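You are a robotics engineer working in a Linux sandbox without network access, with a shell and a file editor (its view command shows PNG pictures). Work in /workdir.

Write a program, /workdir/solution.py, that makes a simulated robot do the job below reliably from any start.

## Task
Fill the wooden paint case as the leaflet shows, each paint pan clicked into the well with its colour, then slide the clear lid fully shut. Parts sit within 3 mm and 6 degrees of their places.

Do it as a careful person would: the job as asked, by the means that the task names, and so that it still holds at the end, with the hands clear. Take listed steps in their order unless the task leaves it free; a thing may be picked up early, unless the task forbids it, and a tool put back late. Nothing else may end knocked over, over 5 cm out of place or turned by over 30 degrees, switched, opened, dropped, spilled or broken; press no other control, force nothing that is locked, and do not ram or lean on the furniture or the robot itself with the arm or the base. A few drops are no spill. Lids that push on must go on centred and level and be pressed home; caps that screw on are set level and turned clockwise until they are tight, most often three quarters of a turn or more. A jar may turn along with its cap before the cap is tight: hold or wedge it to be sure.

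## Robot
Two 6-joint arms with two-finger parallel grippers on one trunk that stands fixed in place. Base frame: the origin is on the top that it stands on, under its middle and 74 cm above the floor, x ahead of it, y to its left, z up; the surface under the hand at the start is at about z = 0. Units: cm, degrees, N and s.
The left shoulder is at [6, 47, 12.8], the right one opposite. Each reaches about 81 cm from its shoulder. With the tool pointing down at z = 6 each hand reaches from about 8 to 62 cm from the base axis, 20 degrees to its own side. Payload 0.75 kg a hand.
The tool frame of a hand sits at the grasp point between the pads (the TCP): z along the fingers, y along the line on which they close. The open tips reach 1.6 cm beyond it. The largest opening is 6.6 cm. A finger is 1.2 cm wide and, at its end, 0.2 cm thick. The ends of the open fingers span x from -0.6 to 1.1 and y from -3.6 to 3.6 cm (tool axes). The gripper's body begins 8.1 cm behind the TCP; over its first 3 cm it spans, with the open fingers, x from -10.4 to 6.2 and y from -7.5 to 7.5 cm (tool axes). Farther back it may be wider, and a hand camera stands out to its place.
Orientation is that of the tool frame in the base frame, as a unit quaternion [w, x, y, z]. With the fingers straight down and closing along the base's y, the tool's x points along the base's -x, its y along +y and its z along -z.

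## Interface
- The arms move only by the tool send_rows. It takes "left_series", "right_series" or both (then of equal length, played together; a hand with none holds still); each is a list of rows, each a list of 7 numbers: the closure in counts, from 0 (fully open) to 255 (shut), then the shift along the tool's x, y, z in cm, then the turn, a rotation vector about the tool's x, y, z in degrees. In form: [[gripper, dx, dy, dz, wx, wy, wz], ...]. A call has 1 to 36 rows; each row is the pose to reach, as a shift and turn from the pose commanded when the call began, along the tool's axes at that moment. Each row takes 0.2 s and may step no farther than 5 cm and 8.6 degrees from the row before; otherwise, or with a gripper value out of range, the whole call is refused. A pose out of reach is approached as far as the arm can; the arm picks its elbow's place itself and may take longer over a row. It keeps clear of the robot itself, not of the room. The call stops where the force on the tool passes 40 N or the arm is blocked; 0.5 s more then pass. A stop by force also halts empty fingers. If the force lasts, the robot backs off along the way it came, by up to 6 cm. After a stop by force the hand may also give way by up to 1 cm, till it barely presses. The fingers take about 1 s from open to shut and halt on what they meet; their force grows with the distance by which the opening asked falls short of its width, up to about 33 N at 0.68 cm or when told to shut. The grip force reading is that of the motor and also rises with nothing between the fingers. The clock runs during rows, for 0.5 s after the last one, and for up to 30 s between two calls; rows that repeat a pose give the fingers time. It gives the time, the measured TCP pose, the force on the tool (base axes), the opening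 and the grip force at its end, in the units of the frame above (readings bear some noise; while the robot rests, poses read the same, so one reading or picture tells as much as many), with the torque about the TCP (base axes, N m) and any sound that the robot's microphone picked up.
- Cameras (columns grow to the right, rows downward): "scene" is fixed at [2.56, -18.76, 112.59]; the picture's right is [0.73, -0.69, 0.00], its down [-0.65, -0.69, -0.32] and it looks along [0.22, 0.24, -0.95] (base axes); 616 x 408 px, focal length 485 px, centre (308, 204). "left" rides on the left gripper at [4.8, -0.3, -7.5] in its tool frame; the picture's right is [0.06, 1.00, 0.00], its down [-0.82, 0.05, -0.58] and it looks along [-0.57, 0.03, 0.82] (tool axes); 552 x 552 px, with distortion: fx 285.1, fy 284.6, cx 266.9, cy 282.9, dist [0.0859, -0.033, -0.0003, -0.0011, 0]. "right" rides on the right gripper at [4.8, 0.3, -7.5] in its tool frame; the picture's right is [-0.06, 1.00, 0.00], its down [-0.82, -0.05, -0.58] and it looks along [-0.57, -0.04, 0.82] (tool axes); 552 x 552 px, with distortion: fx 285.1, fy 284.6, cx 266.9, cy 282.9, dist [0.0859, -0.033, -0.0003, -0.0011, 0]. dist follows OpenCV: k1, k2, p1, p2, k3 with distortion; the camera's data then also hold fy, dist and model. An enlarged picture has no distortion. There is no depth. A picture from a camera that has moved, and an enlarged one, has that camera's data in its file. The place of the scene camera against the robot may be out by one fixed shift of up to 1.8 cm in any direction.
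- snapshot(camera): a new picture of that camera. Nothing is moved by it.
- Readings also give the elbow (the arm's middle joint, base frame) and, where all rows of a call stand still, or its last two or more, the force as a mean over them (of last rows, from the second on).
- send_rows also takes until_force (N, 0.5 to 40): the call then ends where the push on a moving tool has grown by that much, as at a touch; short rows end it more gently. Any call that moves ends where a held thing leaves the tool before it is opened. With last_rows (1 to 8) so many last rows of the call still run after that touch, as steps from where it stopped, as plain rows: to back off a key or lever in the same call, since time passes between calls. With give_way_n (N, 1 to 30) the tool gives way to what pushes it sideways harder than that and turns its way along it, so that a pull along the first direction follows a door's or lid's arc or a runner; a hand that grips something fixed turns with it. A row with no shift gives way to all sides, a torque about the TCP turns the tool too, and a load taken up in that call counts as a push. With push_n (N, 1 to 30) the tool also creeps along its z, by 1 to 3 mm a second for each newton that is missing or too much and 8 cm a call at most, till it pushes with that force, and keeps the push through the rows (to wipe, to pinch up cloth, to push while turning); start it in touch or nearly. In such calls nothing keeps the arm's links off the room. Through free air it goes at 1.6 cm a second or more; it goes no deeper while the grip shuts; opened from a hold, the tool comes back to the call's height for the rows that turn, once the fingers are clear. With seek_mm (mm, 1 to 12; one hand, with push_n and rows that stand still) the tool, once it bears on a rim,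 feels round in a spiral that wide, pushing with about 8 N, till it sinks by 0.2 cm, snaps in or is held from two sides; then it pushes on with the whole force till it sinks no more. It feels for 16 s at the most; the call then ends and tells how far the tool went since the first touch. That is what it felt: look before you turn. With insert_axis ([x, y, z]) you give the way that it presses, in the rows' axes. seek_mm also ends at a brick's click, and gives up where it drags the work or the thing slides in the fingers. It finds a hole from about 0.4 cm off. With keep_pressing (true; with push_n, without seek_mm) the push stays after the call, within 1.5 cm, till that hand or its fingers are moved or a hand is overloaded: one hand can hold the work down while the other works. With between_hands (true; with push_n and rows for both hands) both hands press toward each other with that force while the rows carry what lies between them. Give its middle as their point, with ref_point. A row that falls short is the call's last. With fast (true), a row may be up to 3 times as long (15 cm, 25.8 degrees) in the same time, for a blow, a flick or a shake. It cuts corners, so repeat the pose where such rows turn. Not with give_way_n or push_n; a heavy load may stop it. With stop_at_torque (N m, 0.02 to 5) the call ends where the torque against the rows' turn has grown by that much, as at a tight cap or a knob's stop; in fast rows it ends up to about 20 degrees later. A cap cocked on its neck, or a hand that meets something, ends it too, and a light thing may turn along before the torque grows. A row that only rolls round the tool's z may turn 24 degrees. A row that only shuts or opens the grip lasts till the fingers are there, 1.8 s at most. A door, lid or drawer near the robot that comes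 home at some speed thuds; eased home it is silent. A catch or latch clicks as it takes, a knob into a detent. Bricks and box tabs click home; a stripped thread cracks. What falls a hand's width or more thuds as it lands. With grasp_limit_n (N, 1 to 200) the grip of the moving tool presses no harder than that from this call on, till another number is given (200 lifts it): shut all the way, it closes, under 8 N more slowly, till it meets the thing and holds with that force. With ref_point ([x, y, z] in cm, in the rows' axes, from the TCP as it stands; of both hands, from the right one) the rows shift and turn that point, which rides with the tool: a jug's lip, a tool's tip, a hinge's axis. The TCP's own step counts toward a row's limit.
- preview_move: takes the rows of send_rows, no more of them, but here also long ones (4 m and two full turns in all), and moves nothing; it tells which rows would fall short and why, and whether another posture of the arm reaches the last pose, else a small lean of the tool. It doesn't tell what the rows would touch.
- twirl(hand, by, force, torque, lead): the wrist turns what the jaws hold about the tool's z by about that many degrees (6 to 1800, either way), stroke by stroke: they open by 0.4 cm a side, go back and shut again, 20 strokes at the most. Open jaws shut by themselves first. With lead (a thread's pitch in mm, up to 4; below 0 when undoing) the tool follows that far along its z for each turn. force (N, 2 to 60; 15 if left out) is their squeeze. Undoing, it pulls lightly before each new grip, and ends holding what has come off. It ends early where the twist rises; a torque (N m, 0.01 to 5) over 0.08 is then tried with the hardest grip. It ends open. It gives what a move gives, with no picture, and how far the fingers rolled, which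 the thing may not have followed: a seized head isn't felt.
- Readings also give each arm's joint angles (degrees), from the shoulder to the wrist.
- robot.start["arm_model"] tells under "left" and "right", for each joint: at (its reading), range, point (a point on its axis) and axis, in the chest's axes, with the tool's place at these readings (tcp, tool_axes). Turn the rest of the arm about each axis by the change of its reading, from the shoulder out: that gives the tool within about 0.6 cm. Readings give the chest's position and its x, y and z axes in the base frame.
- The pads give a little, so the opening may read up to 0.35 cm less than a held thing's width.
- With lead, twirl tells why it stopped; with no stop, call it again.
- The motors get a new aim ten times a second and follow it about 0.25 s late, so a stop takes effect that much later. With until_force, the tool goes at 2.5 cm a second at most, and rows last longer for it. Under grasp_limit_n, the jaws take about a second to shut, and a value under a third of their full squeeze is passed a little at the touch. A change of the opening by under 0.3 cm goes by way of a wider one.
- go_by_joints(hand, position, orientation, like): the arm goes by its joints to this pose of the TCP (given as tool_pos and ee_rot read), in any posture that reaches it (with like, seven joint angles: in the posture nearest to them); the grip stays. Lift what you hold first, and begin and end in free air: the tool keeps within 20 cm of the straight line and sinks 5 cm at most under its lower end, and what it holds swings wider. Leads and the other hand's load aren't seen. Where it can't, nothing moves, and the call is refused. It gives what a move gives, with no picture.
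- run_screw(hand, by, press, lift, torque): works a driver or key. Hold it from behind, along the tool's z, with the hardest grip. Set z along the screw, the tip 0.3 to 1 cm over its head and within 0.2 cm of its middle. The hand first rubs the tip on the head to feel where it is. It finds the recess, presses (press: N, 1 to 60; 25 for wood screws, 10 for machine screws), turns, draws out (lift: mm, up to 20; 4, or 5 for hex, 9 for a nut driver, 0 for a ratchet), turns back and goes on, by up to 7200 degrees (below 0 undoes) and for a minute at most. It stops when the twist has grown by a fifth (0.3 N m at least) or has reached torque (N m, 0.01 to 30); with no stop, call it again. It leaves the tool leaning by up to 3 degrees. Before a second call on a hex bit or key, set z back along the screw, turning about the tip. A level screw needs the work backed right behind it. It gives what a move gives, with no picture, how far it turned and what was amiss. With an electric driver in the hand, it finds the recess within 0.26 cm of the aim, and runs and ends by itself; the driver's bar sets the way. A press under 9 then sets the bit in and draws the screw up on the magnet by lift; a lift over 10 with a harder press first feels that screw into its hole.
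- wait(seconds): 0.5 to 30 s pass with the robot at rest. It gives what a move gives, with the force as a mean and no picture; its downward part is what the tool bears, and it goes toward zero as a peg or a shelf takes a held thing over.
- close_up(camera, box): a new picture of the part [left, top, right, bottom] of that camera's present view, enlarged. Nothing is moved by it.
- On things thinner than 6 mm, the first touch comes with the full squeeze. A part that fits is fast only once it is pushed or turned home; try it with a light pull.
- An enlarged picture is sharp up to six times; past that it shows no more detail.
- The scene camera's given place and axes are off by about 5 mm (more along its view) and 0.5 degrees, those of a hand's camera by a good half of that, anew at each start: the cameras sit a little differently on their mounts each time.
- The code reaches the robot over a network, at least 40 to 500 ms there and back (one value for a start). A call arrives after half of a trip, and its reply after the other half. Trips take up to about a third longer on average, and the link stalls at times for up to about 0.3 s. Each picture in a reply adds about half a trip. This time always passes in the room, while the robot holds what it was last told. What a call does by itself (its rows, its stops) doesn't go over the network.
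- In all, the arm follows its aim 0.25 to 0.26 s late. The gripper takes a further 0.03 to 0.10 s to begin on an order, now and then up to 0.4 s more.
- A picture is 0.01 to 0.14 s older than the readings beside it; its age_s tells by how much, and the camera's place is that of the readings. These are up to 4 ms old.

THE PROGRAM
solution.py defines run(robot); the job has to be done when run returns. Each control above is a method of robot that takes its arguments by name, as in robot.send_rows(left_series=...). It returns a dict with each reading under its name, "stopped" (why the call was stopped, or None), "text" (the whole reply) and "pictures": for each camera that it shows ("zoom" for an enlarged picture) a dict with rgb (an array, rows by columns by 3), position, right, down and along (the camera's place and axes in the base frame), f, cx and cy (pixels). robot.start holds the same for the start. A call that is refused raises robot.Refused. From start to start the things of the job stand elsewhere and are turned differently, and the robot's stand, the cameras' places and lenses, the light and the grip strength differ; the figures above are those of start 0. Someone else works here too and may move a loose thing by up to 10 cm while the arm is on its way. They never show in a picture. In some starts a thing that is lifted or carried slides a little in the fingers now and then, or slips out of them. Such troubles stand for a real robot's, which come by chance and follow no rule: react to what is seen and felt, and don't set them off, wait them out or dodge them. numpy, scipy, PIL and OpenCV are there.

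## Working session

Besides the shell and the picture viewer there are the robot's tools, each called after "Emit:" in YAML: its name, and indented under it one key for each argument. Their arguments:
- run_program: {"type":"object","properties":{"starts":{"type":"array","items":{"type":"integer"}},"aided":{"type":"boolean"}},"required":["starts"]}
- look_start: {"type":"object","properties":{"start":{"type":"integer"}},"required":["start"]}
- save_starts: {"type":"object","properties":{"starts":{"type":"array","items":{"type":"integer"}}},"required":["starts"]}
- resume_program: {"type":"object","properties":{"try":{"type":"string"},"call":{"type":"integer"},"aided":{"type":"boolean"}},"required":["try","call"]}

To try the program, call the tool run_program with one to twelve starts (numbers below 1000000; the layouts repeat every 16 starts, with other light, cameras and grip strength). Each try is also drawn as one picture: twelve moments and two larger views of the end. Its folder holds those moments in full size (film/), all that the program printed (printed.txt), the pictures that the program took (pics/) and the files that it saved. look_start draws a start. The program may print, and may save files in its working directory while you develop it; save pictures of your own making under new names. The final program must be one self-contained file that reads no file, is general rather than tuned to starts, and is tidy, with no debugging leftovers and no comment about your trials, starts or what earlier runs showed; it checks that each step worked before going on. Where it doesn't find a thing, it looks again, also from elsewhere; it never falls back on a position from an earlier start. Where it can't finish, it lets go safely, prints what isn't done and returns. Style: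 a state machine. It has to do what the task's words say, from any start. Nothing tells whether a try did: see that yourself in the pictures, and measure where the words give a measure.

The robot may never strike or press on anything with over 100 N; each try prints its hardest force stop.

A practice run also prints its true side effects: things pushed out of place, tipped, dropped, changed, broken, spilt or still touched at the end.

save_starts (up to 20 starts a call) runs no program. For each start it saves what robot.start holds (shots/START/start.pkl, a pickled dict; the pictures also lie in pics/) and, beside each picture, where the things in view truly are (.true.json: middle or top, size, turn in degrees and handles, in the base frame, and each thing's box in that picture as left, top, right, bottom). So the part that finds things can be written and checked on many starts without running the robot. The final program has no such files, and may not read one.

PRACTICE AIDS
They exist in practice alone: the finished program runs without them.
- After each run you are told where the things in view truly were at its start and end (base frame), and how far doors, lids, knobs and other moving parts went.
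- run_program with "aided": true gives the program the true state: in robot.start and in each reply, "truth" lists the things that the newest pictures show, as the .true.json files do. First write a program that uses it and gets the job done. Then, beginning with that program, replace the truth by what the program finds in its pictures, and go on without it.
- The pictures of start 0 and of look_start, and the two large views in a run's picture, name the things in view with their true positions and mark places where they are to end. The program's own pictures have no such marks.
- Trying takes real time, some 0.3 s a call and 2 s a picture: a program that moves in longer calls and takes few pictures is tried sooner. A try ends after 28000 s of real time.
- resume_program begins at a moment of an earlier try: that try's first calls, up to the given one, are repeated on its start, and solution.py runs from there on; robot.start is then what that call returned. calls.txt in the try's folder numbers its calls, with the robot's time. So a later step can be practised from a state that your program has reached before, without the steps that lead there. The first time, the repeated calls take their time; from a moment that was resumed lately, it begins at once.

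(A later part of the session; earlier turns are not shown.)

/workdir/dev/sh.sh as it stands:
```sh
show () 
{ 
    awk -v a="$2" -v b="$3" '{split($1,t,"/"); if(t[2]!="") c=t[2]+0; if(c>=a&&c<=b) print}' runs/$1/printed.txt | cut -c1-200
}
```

```bash
cd /workdir && source dev/sh.sh; show 018_start3 285 345 | cut -c1-150 | grep -v "  line"; show 018_start3 345 560 | grep " left \|held\|STATE\|truth" | cut -c1-120 | tail -62
```

```text
410/285 case (array([-0.02, -0.04, -0.06,  0.21, -0.03, -0.03]), np.float64(0.87), 402)
410/286    truth eraser [-0.03  0.06  2.5 ] yaw 0.0 tilt 0 [1.7, 3.2] case [31.3, 3.3, 2.2] -92.0 0
410/286 seated eraser [-0.   -0.   -0.    0.   -0.01 -0.09] 1.0 58 rise 0.02
410/286 STATE choose eraser
410/286 STATE approach brush
410/286 plan brush left 0.72 [15.04 -7.93  1.88] pitch 0 width 1.2 3.2 spot False
420/288 STATE grasp brush
420/289 part [ 0.17 -0.01 -0.07 -0.01  0.01 -0.25] 1.0 118
423/291    lower [-0.14  0.14  0.32  0.21  0.09 -0.06] 0.9
424/292    lower [ 0.05  0.1  -0.18  0.28  0.01  0.09] -1.1
426/293 grasped [-0.08  0.08 -0.24  0.12  0.03 -0.08] 1.1
427/294 STATE carry brush
431/296 held [ 0.01 -0.    0.06  0.15  0.04  0.67] 1.0 73
431/296 case (array([-0.06, -0.02, -0.03,  0.16, -0.05,  0.2 ]), np.float64(0.79), 99)
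431/296 STATE insert brush
433/298 held [ 0.   -0.    0.03  0.15 -0.12 -0.15] 1.0 74
433/298 case None
433/298    lower [-0.    0.01  0.47  0.05 -0.13 -0.  ] -1.4
434/299    lower [ 0.02  0.04  0.14  0.22  0.03 -0.01] -1.5
435/300    lower [ 0.04 -0.01 -0.1   0.38  0.03 -0.01] -3.5
437/302    lower [ 0.05 -0.01  0.39  0.62  0.11 -0.02] 0.3
438/303    lower [ 0.05 -0.03  0.38  0.62  0.1   0.14] 3.6
439/304    lower [ 0.07 -0.06  0.38  0.54  0.19  0.14] 6.9
439/304 left 0 0.3783316590341186 [ 0.07 -0.06  0.38  0.54  0.19  0.14]
440/306 held [ 0.    0.   -0.01 -0.   -0.18 -0.14] 1.0 74
440/306 case None
440/306    lower [-0.02  0.03  0.29 -0.12  0.04  0.02] -15.7
441/307    lower [ 0.08  0.03  0.09 -0.21 -0.2   0.01] 0.4
443/309    lower [-0.01 -0.04  0.38 -0.04  0.13 -0.01] 1.0
444/310    lower [-0.02 -0.04  0.37 -0.13  0.05  0.07] 5.4
445/311    lower [-0.02 -0.04  0.36 -0.13  0.05  0.07] 9.0
445/311 left 1 0.36071789878237315 [-0.02 -0.04  0.36 -0.13  0.05  0.07]
446/313 held [-0.    0.   -0.01 -0.01 -0.05 -0.04] 1.0 74
446/313 case None
446/313    lower [-0.03  0.16  0.28 -0.01  0.04 -0.02] -15.0
448/314    lower [ 0.15 -0.19  0.11 -0.84 -0.42 -0.03] -0.7
449/315    lower [ 0.06 -0.   -0.1  -0.27 -0.19 -0.03] -1.3
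453/320    lower [-0.06  0.05  0.37 -0.01  0.21 -0.05] 1.1
454/321    lower [-0.04  0.06  0.36  0.06  0.13 -0.21] 4.4
455/322    lower [-0.04  0.05  0.36  0.06 -0.04 -0.21] 8.4
455/322 left 2 0.36109829818172656 [-0.04  0.05  0.36  0.06 -0.04 -0.21]
456/324 held [ 0.    0.    0.01  0.05  0.03 -0.11] 1.0 73
456/324 case None
456/324    lower [-0.1  -0.04  0.33 -0.15 -0.18  0.03] -12.5
458/325    lower [-0.02 -0.18  0.24 -0.56 -0.24  0.02] 0.7
459/326    lower [ 0.02 -0.06  0.   -0.4  -0.24  0.02] 2.6
460/327    lower [-0.05  0.2   0.35  0.58  0.23 -0.07] 5.0
461/328    lower [-0.04  0.19  0.35  0.5   0.15 -0.15] 8.9
461/328 left 3 0.3473461997938756 [-0.04  0.19  0.35  0.5   0.15 -0.15]
462/330 held [ 0.    0.   -0.01  0.11 -0.03 -0.04] 1.0 73
462/330 case None
462/330    lower [-0.16  0.01  0.46 -0.26 -0.2  -0.17] -12.3
463/331    lower [-0.07 -0.2   0.43 -0.91 -0.33 -0.18] 1.7
464/332    lower [ 0.01 -0.02 -0.08 -0.34 -0.1   0.14] -0.4
466/334    lower [ 0.06  0.01  0.38  0.06 -0.03  0.13] 0.9
467/335    lower [ 0.06  0.01  0.37 -0.01  0.06  0.13] 4.7
468/336    lower [ 0.08 -0.03  0.36 -0.02 -0.1  -0.03] 8.1
468/336 left 4 0.3582095293596528 [ 0.08 -0.03  0.36 -0.02 -0.1  -0.03]
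469/338 held [-0.    0.    0.05  0.14  0.34 -0.03] 1.0 73
469/338 case None
470/339    lower [ 0.13 -0.2   0.52  0.09  0.15 -0.03] -5.0
471/340    lower [ 0.1  -0.03  0.33  0.5   0.39 -0.03] 0.0
472/341    lower [ 0.09 -0.04  0.19  0.75  0.46 -0.03] 0.9
473/342    lower [ 0.01 -0.02  0.03  0.99  0.36  0.05] 1.9
484/353 left 5 0.3776031456675015 [ 0.06 -0.07  0.38  0.82  0.39 -0.38]
485/355 held [ 0.    0.   -0.04  0.03 -0.43 -0.03] 1.0 74
490/360 left 6 0.3687018966842144 [ 0.07 -0.06  0.37 -0.2  -0.19 -0.09]
491/362 held [-0.    0.    0.02  0.18  0.29 -0.02] 1.0 74
502/373 left 7 0.3919619855791401 [ 0.02  0.02  0.39  1.01  0.5  -0.11]
503/375 held [ 0.    0.   -0.03  0.08 -0.36 -0.02] 1.0 74
508/380 left 8 0.35418138337930816 [ 0.03  0.01  0.35 -0.43 -0.29  0.1 ]
509/382 held [-0.    0.    0.01  0.16  0.24 -0.  ] 1.0 74
522/395 left 9 0.39988178773191474 [ 0.02 -0.1   0.4   1.05  0.26 -0.13]
522/395 STATE recover brush
526/399 STATE carry brush
528/401 held [-0.01  0.   -0.01  0.14  0.3   0.06] 0.96 70
528/401 STATE insert brush
529/403 held [ 0.   -0.    0.02  0.1  -0.17 -0.06] 1.0 74
535/409 left 0 0.3815377635517814 [ 0.11 -0.14  0.38  0.3   0.19 -0.1 ]
536/411 held [-0.   -0.    0.01  0.12 -0.06  0.01] 1.0 74
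551/426 left 1 0.3387789774376979 [-0.04 -0.12  0.34  0.99  0.62 -0.17]
552/428 held [ 0.    0.   -0.03  0.12 -0.22  0.01] 1.0 74
564/441 left 2 0.3333785422643294 [-0.04  0.11  0.33  1.18  0.57 -0.15]
566/443 held [ 0.    0.    0.01  0.09 -0.04 -0.02] 1.0 74
571/448 left 3 0.3716621710257437 [-0.01 -0.04  0.37  0.32  0.17  0.47]
572/450 held [-0.    0.    0.01  0.15  0.07  0.01] 1.0 73
578/456 left 4 0.3734257098891287 [ 0.03  0.02  0.37 -0.04 -0.19 -0.09]
579/458 held [-0.    0.    0.04  0.16  0.32  0.  ] 1.0 74
589/468 left 5 0.39109615104458806 [ 0.07 -0.16  0.39  1.78  0.89 -0.32]
590/470 held [ 0.    0.   -0.05  0.16 -0.29  0.01] 1.0 73
594/474 left 6 0.3724998048707717 [0.03 0.05 0.37 0.25 0.22 0.  ]
596/476 held [-0.    0.    0.03  0.12  0.27 -0.02] 1.0 73
603/483 left 7 0.36919194417746404 [ 0.07 -0.13  0.37  1.43  0.8  -0.1 ]
604/485 held [ 0.    0.   -0.02  0.13 -0.24  0.03] 1.0 73
612/493 left 8 0.3536537530695478 [0.12 0.02 0.35 0.12 0.15 0.01]
613/495 held [-0.    0.    0.02  0.13  0.14 -0.03] 1.0 73
619/501 left 9 0.418385561182153 [ 0.05 -0.13  0.42  1.    0.41 -0.17]
619/501 STATE recover brush
624/505 STATE put_aside brush
624/505 STATE set_down brush
626/507 held [ 0.01  0.   -0.15  0.24 -1.54 -0.02] 1.0 75
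638/517    truth brush [ -1.16 -10.65   0.6 ] yaw 2.0 tilt 36 [-0.2, 1.4] case [31.4, 3.3, 2.2] -92.0 0
638/517 STATE choose brush
638/517 STATE approach brush
647/519 STATE grasp brush
658/528 STATE carry brush
662/530 held [-0.03 -0.01 -0.03 -0.13 -0.1   0.01] 0.94 87
662/530 STATE insert brush
664/532 held [ 0.    0.   -0.02  0.42 -0.08  0.02] 0.95 88
676/544 left 0 0.09502886469230298 [ 0.    0.05  0.1   0.01 -0.36  0.09]
677/545 STATE check brush
681/549    truth brush [-0.03 -0.1   2.5 ] yaw 0.0 tilt 36 [1.7, 3.4] case [31.4, 3.3, 2.2] -92.0 0
681/549 STATE choose brush
681/549 STATE inspect brush
685/551 STATE choose brush
685/551 STATE approach lid
692/553 STATE grasp lid
700/560 STATE carry_lid lid
```

```bash
cd /workdir && source dev/sh.sh; show 018_start14 262 300 | cut -c1-150 | grep -v "  line"; show 018_start14 300 730 | grep " left \|STATE\|truth\|plan" | cut -c1-120
```

```text
422/263    lower [ 0.02 -0.05  0.58 -0.09 -0.03  0.11] -0.1
423/264    lower [-0.01  0.11  0.12  0.47  0.1   0.11] -0.6
424/265    lower [ 0.01  0.12  0.    0.56  0.02 -0.31] -0.6
426/266 grasped [ 0.04  0.1  -0.03  0.47  0.1  -0.31] 3.03
428/267 STATE carry purple
431/269 held [-0.04 -0.01  0.24 -0.52  0.34  0.  ] 1.0 40
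431/269 case (array([-0.01, -0.03, -0.02, -0.15,  0.08, -0.06]), np.float64(0.88), 320)
431/269 STATE insert purple
433/271 held [-0.04 -0.02  0.06 -0.58  0.5   0.  ] 1.0 42
433/271 case (array([ 0.08, -0.04,  0.04, -0.07, -0.03, -0.05]), np.float64(0.87), 257)
433/271    lower [ 0.03  0.23  0.51  0.51  0.94 -0.01] -0.9
434/272    lower [-0.06 -0.04  0.21  0.5   0.28 -0.02] -0.1
435/273    lower [ 0.04 -0.14 -0.01  0.28  0.14 -0.03] -0.1
441/279    lower [-0.01 -0.03  0.55  0.66  0.32 -0.03] 2.7
442/280    lower [-0.02 -0.    0.09  0.88  0.45 -0.03] 2.0
442/280 left 0 0.09142871855078116 [-0.02 -0.    0.09  0.88  0.45 -0.03]
444/281 STATE press purple
449/285    >> ['heard: snap']
449/285 pressed [-0.05  0.04 -0.13  0.18  0.17 -0.06] 3.4038739474801125 ['heard: snap']
450/286 pressed [-0.06  0.03 -0.14  0.18  0.17 -0.06] 9.833624333206844 ['heard: snap']
452/287 STATE check purple
455/290 case (array([-0.07, -0.01, -0.02, -0.13,  0.13,  0.  ]), np.float64(0.9), 519)
455/291    truth purple [-0.04 -0.13  2.5 ] yaw -5.0 tilt 0 [1.7, 3.2] case [37.1, -5.7, 2.2] -75.0 0
455/291 seated purple [-0.01  0.01  0.01  0.01 -0.02 -0.  ] 1.0 48 rise 0.0
455/291 STATE choose purple
455/291 STATE approach palette
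455/291 plan palette right 0.41 [ 23.39 -36.49   2.2 ] pitch 0 width 0.3 2.3 spot False
464/293 STATE grasp palette
464/294 part [-0.02  0.05  0.02  0.01 -0.12 -0.23] 0.9 148
468/296    lower [ 0.02 -0.    0.57 -0.1   0.16 -0.35] -1.2
469/297    lower [ 0.1   0.12  0.28 -0.1   0.16 -0.03] 0.1
470/298    lower [ 0.03  0.07  0.03 -0.44  0.64  0.29] 1.4
471/299 grasped [ 0.05  0.08  0.02 -0.36  0.56  0.29] 0.14
473/300 STATE carry palette
473/300 STATE carry palette
476/302 STATE insert palette
486/311 left 0 0.03159627560506406 [ 0.02  0.07  0.03 -0.17  0.22  0.1 ]
487/312 STATE check palette
491/316    truth palette [-0.12  0.11  2.5 ] yaw 0.0 tilt 0 [1.7, 3.2] case [37.1, -5.7, 2.2] -75.0 0
491/316 STATE choose palette
491/316 STATE approach eraser
491/316 plan eraser right 1.9 [ 16.93 -24.61   2.3 ] pitch 0 width 2.0 4.0 spot False
497/317 STATE grasp eraser
505/323 STATE carry eraser
511/325 STATE insert eraser
520/333 left 0 0.46697913128647395 [ 0.14  0.15  0.47 -1.06  0.53  0.09]
526/340 left 1 0.304693191603294 [ 0.06  0.15  0.3  -0.64  0.58  0.07]
538/352 left 2 0.4717957961205834 [ 0.09 -0.02  0.47 -0.24  0.01 -0.18]
544/359 left 3 0.5210413812005821 [ 0.07  0.04  0.52 -0.74  0.73 -0.23]
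550/365 left 4 0.45761297780596477 [ 0.1   0.07  0.46 -0.51  0.3  -0.04]
557/373 left 5 0.4847165338404178 [ 0.07  0.02  0.48 -0.15  0.29 -0.34]
563/379 left 6 0.454460455745509 [-0.03  0.13  0.45 -0.85  0.9  -0.01]
570/387 left 7 0.4390438955255491 [ 0.1   0.11  0.44 -0.51  0.54 -0.09]
576/393 left 8 0.45324320963146736 [ 0.05  0.15  0.45 -0.37  0.5  -0.14]
584/402 left 9 0.45446385630797614 [ 0.05  0.03  0.45 -0.83  0.95 -0.19]
584/402 STATE recover eraser
589/406 STATE carry eraser
590/408 STATE insert eraser
600/417 left 0 0.3615159045147731 [ 0.06  0.1   0.36 -0.63  0.95 -0.12]
608/426 left 1 0.5173940491256275 [ 0.06  0.03  0.52  0.09 -0.16 -0.21]
622/441 left 2 0.492182570847012 [ 0.1   0.04  0.49  0.11  0.18 -0.25]
637/456 left 3 0.6270277674803166 [ 0.07  0.22  0.63 -0.17  0.33 -0.13]
650/470 left 4 0.7706443574701649 [ 0.    0.25  0.77 -0.01  0.41 -0.27]
664/485 left 5 0.7589127282154018 [-0.04  0.24  0.76 -0.9   0.14  0.8 ]
679/500 left 6 0.9722790833437038 [ 0.03  0.3   0.97  0.14  0.47 -0.02]
692/514 left 7 1.1222967633958254 [ 0.14  0.25  1.12 -0.02  0.17  0.13]
707/529 left 8 0.9973274400701004 [ 0.16  0.14  1.    0.29  0.37 -0.5 ]
723/546 left 9 1.1708823003550892 [ 0.01  0.32  1.17 -0.03  0.28  0.24]
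723/546 STATE recover eraser
728/550 STATE put_aside eraser
728/550 STATE set_down eraser
740/559    truth eraser [ 3.04 -8.15  0.8 ] yaw -18.0 tilt 0 [0.0, 1.5] case [37.1, -6.1, 2.2] -73.0 0
740/559 STATE choose eraser
740/559 STATE approach eraser
740/559 plan eraser right 2.87 [ 28.18 -19.94   2.45] pitch 12 width 2.0 4.0 spot False
742/560 STATE grasp eraser
751/567 STATE carry eraser
753/569 STATE insert eraser
760/576 left 0 0.36621623979183715 [ 0.06  0.1   0.37 -0.8   0.68 -0.38]
768/584 left 1 0.4227386011347454 [ 0.08  0.07  0.42 -0.73  0.69 -0.17]
776/593 left 2 0.5011209057414399 [ 0.03  0.08  0.5  -0.82  0.91 -0.29]
794/611 left 3 0.31383879448322727 [ 0.04  0.17  0.31 -1.12  1.4   0.11]
804/622 left 4 0.331681457492619 [ 0.06  0.16  0.33 -0.82  0.91 -0.13]
817/635 left 5 0.2853036064809169 [ 0.17  0.07  0.29  0.01 -0.07 -0.41]
828/647 left 6 0.46531077419197997 [ 0.02  0.08  0.47  0.14  0.18 -0.31]
843/662 left 7 0.6249655231672069 [-0.08  0.25  0.62 -0.58  1.04  0.07]
859/678 left 8 0.47917183140697794 [-0.12  0.27  0.48 -0.58  1.2   0.12]
874/694 left 9 0.7088502911392389 [-0.11  0.3   0.71 -0.87 -0.89 -0.  ]
874/694 STATE recover eraser
879/698 STATE carry eraser
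880/700 STATE regain_case eraser
885/702 STATE carry eraser
890/704 STATE insert eraser
904/718 left 0 0.06523047715179908 [-0.05  0.01  0.07 -1.16  1.07  0.32]
905/719 STATE check eraser
909/723    truth eraser [-0.01 -0.01  2.5 ] yaw 0.0 tilt 0 [1.7, 3.2] case [37.2, -6.3, 2.2] -73.0 0
909/723 STATE choose eraser
909/723 STATE approach brush
909/723 plan brush right 0.21 [ 19.33 -10.49   1.88] pitch 0 width 1.2 3.2 spot False
912/724 STATE grasp brush
```

```bash
cd /workdir && source dev/sh.sh; show 018_start14 317 352 | cut -c1-150 ; show 018_start14 406 546 | grep "case \|held\| left " | cut -c1-120 | head -36
```

```text
497/317 STATE grasp eraser
497/318 part [-0.15  0.33 -0.07 -0.    0.01  1.94] 1.0 73
500/320    lower [ 0.12 -0.04  0.48  0.15 -0.11 -0.02] 1.0
501/321    lower [-0.01  0.03  0.1  -0.06  0.04  0.09] -0.6
503/322 grasped [0.03 0.12 0.08 0.05 0.02 0.09] 1.85
505/323 STATE carry eraser
511/325 held [-0.07 -0.    0.01 -0.06  1.05  0.12] 1.0 44
511/325 case (array([ 0.02, -0.01, -0.04,  0.06, -0.14,  0.03]), np.float64(0.89), 159)
511/325 STATE insert eraser
513/327 held [-0.01  0.    0.01  0.29  0.4  -0.13] 1.0 43
513/327 case (array([ 0.13,  0.02,  0.  ,  0.05,  0.04, -0.02]), np.float64(0.74), 123)
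513/327    lower [-0.12  0.11  0.39 -1.12 -0.12  0.17] -1.5
515/328    lower [ 0.02 -0.02  0.01 -0.49  1.09 -0.32] -2.8
515/328    line [-0.06 -0.1   0.   -0.93  1.49 -0.32] 0.46
516/329    line [ 0.02 -0.12  0.   -0.89  1.31 -0.32] 0.44
517/330    line [ 0.04 -0.02  0.   -0.57  1.2   0.09] 0.46
518/331    lower [ 0.12  0.14  0.56 -0.24  1.02  0.09] 2.3
518/332    lower [ 0.13  0.15  0.53 -0.6   0.74 -0.  ] 5.3
520/333    lower [ 0.14  0.15  0.47 -1.06  0.53  0.09] 7.4
520/333 left 0 0.46697913128647395 [ 0.14  0.15  0.47 -1.06  0.53  0.09]
521/335 held [-0.01 -0.01  0.01 -0.14  0.74 -0.14] 1.0 43
521/335 case (array([ 0.04, -0.03,  0.03,  0.02,  0.19,  0.03]), np.float64(0.75), 123)
521/335    lower [-0.05  0.08  0.31 -0.84 -0.24  0.08] -16.7
522/336    lower [ 0.09  0.01  0.01 -0.53  0.35  0.08] -2.4
522/336    line [ 0.01 -0.07  0.   -0.97  0.75  0.08] 0.46
523/337    line [ 0.02  0.02  0.   -0.69  0.68  0.07] 0.43
524/338    lower [ 0.04  0.05  0.51 -0.57  0.67  0.08] 2.6
525/339    lower [ 0.07  0.11  0.47 -0.55  0.51  0.07] 5.9
526/340    lower [ 0.06  0.15  0.3  -0.64  0.58  0.07] 7.3
526/340 left 1 0.304693191603294 [ 0.06  0.15  0.3  -0.64  0.58  0.07]
527/342 held [-0.1  -0.01  0.02 -0.45  4.88  0.01] 1.0 44
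527/342 case (array([ 0.08,  0.05,  0.03, -0.03,  0.21,  0.04]), np.float64(0.73), 123)
529/343    lower [ 0.23 -0.03  0.49 -0.12 -0.78 -0.3 ] -15.6
530/344    lower [ 0.03  0.03  0.3   0.3  -0.28  0.21] 1.2
531/345    lower [ 0.05  0.16  0.01  0.43 -0.09  0.05] 0.7
531/345    line [-0.03  0.08  0.   -0.    0.33  0.05] 0.46
532/346    line [ 0.15 -0.08  0.   -0.47 -0.19  0.27] 0.42
533/347    line [ 0.09 -0.1   0.   -0.5   0.   -0.04] 0.42
534/348    line [-0.02  0.1   0.   -0.01  0.35 -0.2 ] 0.46
535/349    line [-0.06  0.03  0.   -0.25  0.39 -0.19] 0.45
536/350    line [ 0.02 -0.02  0.   -0.21  0.2  -0.04] 0.43
537/351    lower [ 0.06 -0.03  0.48 -0.27  0.16 -0.1 ] 1.8
538/352    lower [ 0.09 -0.02  0.47 -0.24  0.01 -0.18] 6.3
538/352 left 2 0.4717957961205834 [ 0.09 -0.02  0.47 -0.24  0.01 -0.18]
590/408 held [-0.   -0.01 -0.02 -0.13  0.73 -0.07] 1.0 42
590/408 case (array([ 0.11,  0.03,  0.11, -0.11,  0.54,  0.06]), np.float64(0.73), 123)
592/410 held [-0.02  0.    0.03  0.15  0.63 -0.04] 1.0 42
592/410 case (array([ 0.01, -0.06,  0.13, -0.08,  0.29,  0.26]), np.float64(0.64), 103)
600/417 left 0 0.3615159045147731 [ 0.06  0.1   0.36 -0.63  0.95 -0.12]
601/419 held [-0.01  0.    0.03 -0.02  3.62  0.2 ] 0.85 35
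601/419 case (array([-0.05,  0.12,  0.09, -0.1 ,  0.27, -0.22]), np.float64(0.63), 101)
608/426 left 1 0.5173940491256275 [ 0.06  0.03  0.52  0.09 -0.16 -0.21]
609/428 held [-0.03 -0.   -0.01  0.18 -0.94 -0.24] 0.98 41
609/428 case (array([ 0.16, -0.06,  0.09, -0.12,  0.4 , -0.02]), np.float64(0.64), 100)
622/441 left 2 0.492182570847012 [ 0.1   0.04  0.49  0.11  0.18 -0.25]
624/443 held [ 0.09 -0.   -0.   -0.2   3.97  0.27] 0.72 28
624/443 case (array([ 0.01, -0.02,  0.08, -0.12,  0.4 ,  0.09]), np.float64(0.66), 104)
637/456 left 3 0.6270277674803166 [ 0.07  0.22  0.63 -0.17  0.33 -0.13]
638/458 held [-0.05  0.01  0.06  0.13  1.79 -0.09] 0.62 24
638/458 case (array([ 0.2 ,  0.  , -0.05,  0.04, -0.08, -0.25]), np.float64(0.71), 104)
650/470 left 4 0.7706443574701649 [ 0.    0.25  0.77 -0.01  0.41 -0.27]
651/472 held [-0.12 -0.    0.1  -0.02  2.78  0.08] 0.68 26
651/472 case (array([ 0.11, -0.05,  0.17, -0.06,  0.21,  0.15]), np.float64(0.74), 110)
664/485 left 5 0.7589127282154018 [-0.04  0.24  0.76 -0.9   0.14  0.8 ]
666/487 held [ 0.09 -0.    0.05  0.36  4.2  -0.26] 0.62 21
666/487 case None
679/500 left 6 0.9722790833437038 [ 0.03  0.3   0.97  0.14  0.47 -0.02]
680/502 held [ 0.11  0.    0.07 -0.52  4.77  0.11] 0.84 27
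680/502 case None
692/514 left 7 1.1222967633958254 [ 0.14  0.25  1.12 -0.02  0.17  0.13]
694/516 held [-0.04 -0.    0.05  0.39  4.13  0.09] 0.84 27
694/516 case None
707/529 left 8 0.9973274400701004 [ 0.16  0.14  1.    0.29  0.37 -0.5 ]
708/531 held [-0.06  0.01  0.08 -0.51  8.14 -0.37] 0.93 27
708/531 case None
723/546 left 9 1.1708823003550892 [ 0.01  0.32  1.17 -0.03  0.28  0.24]
```

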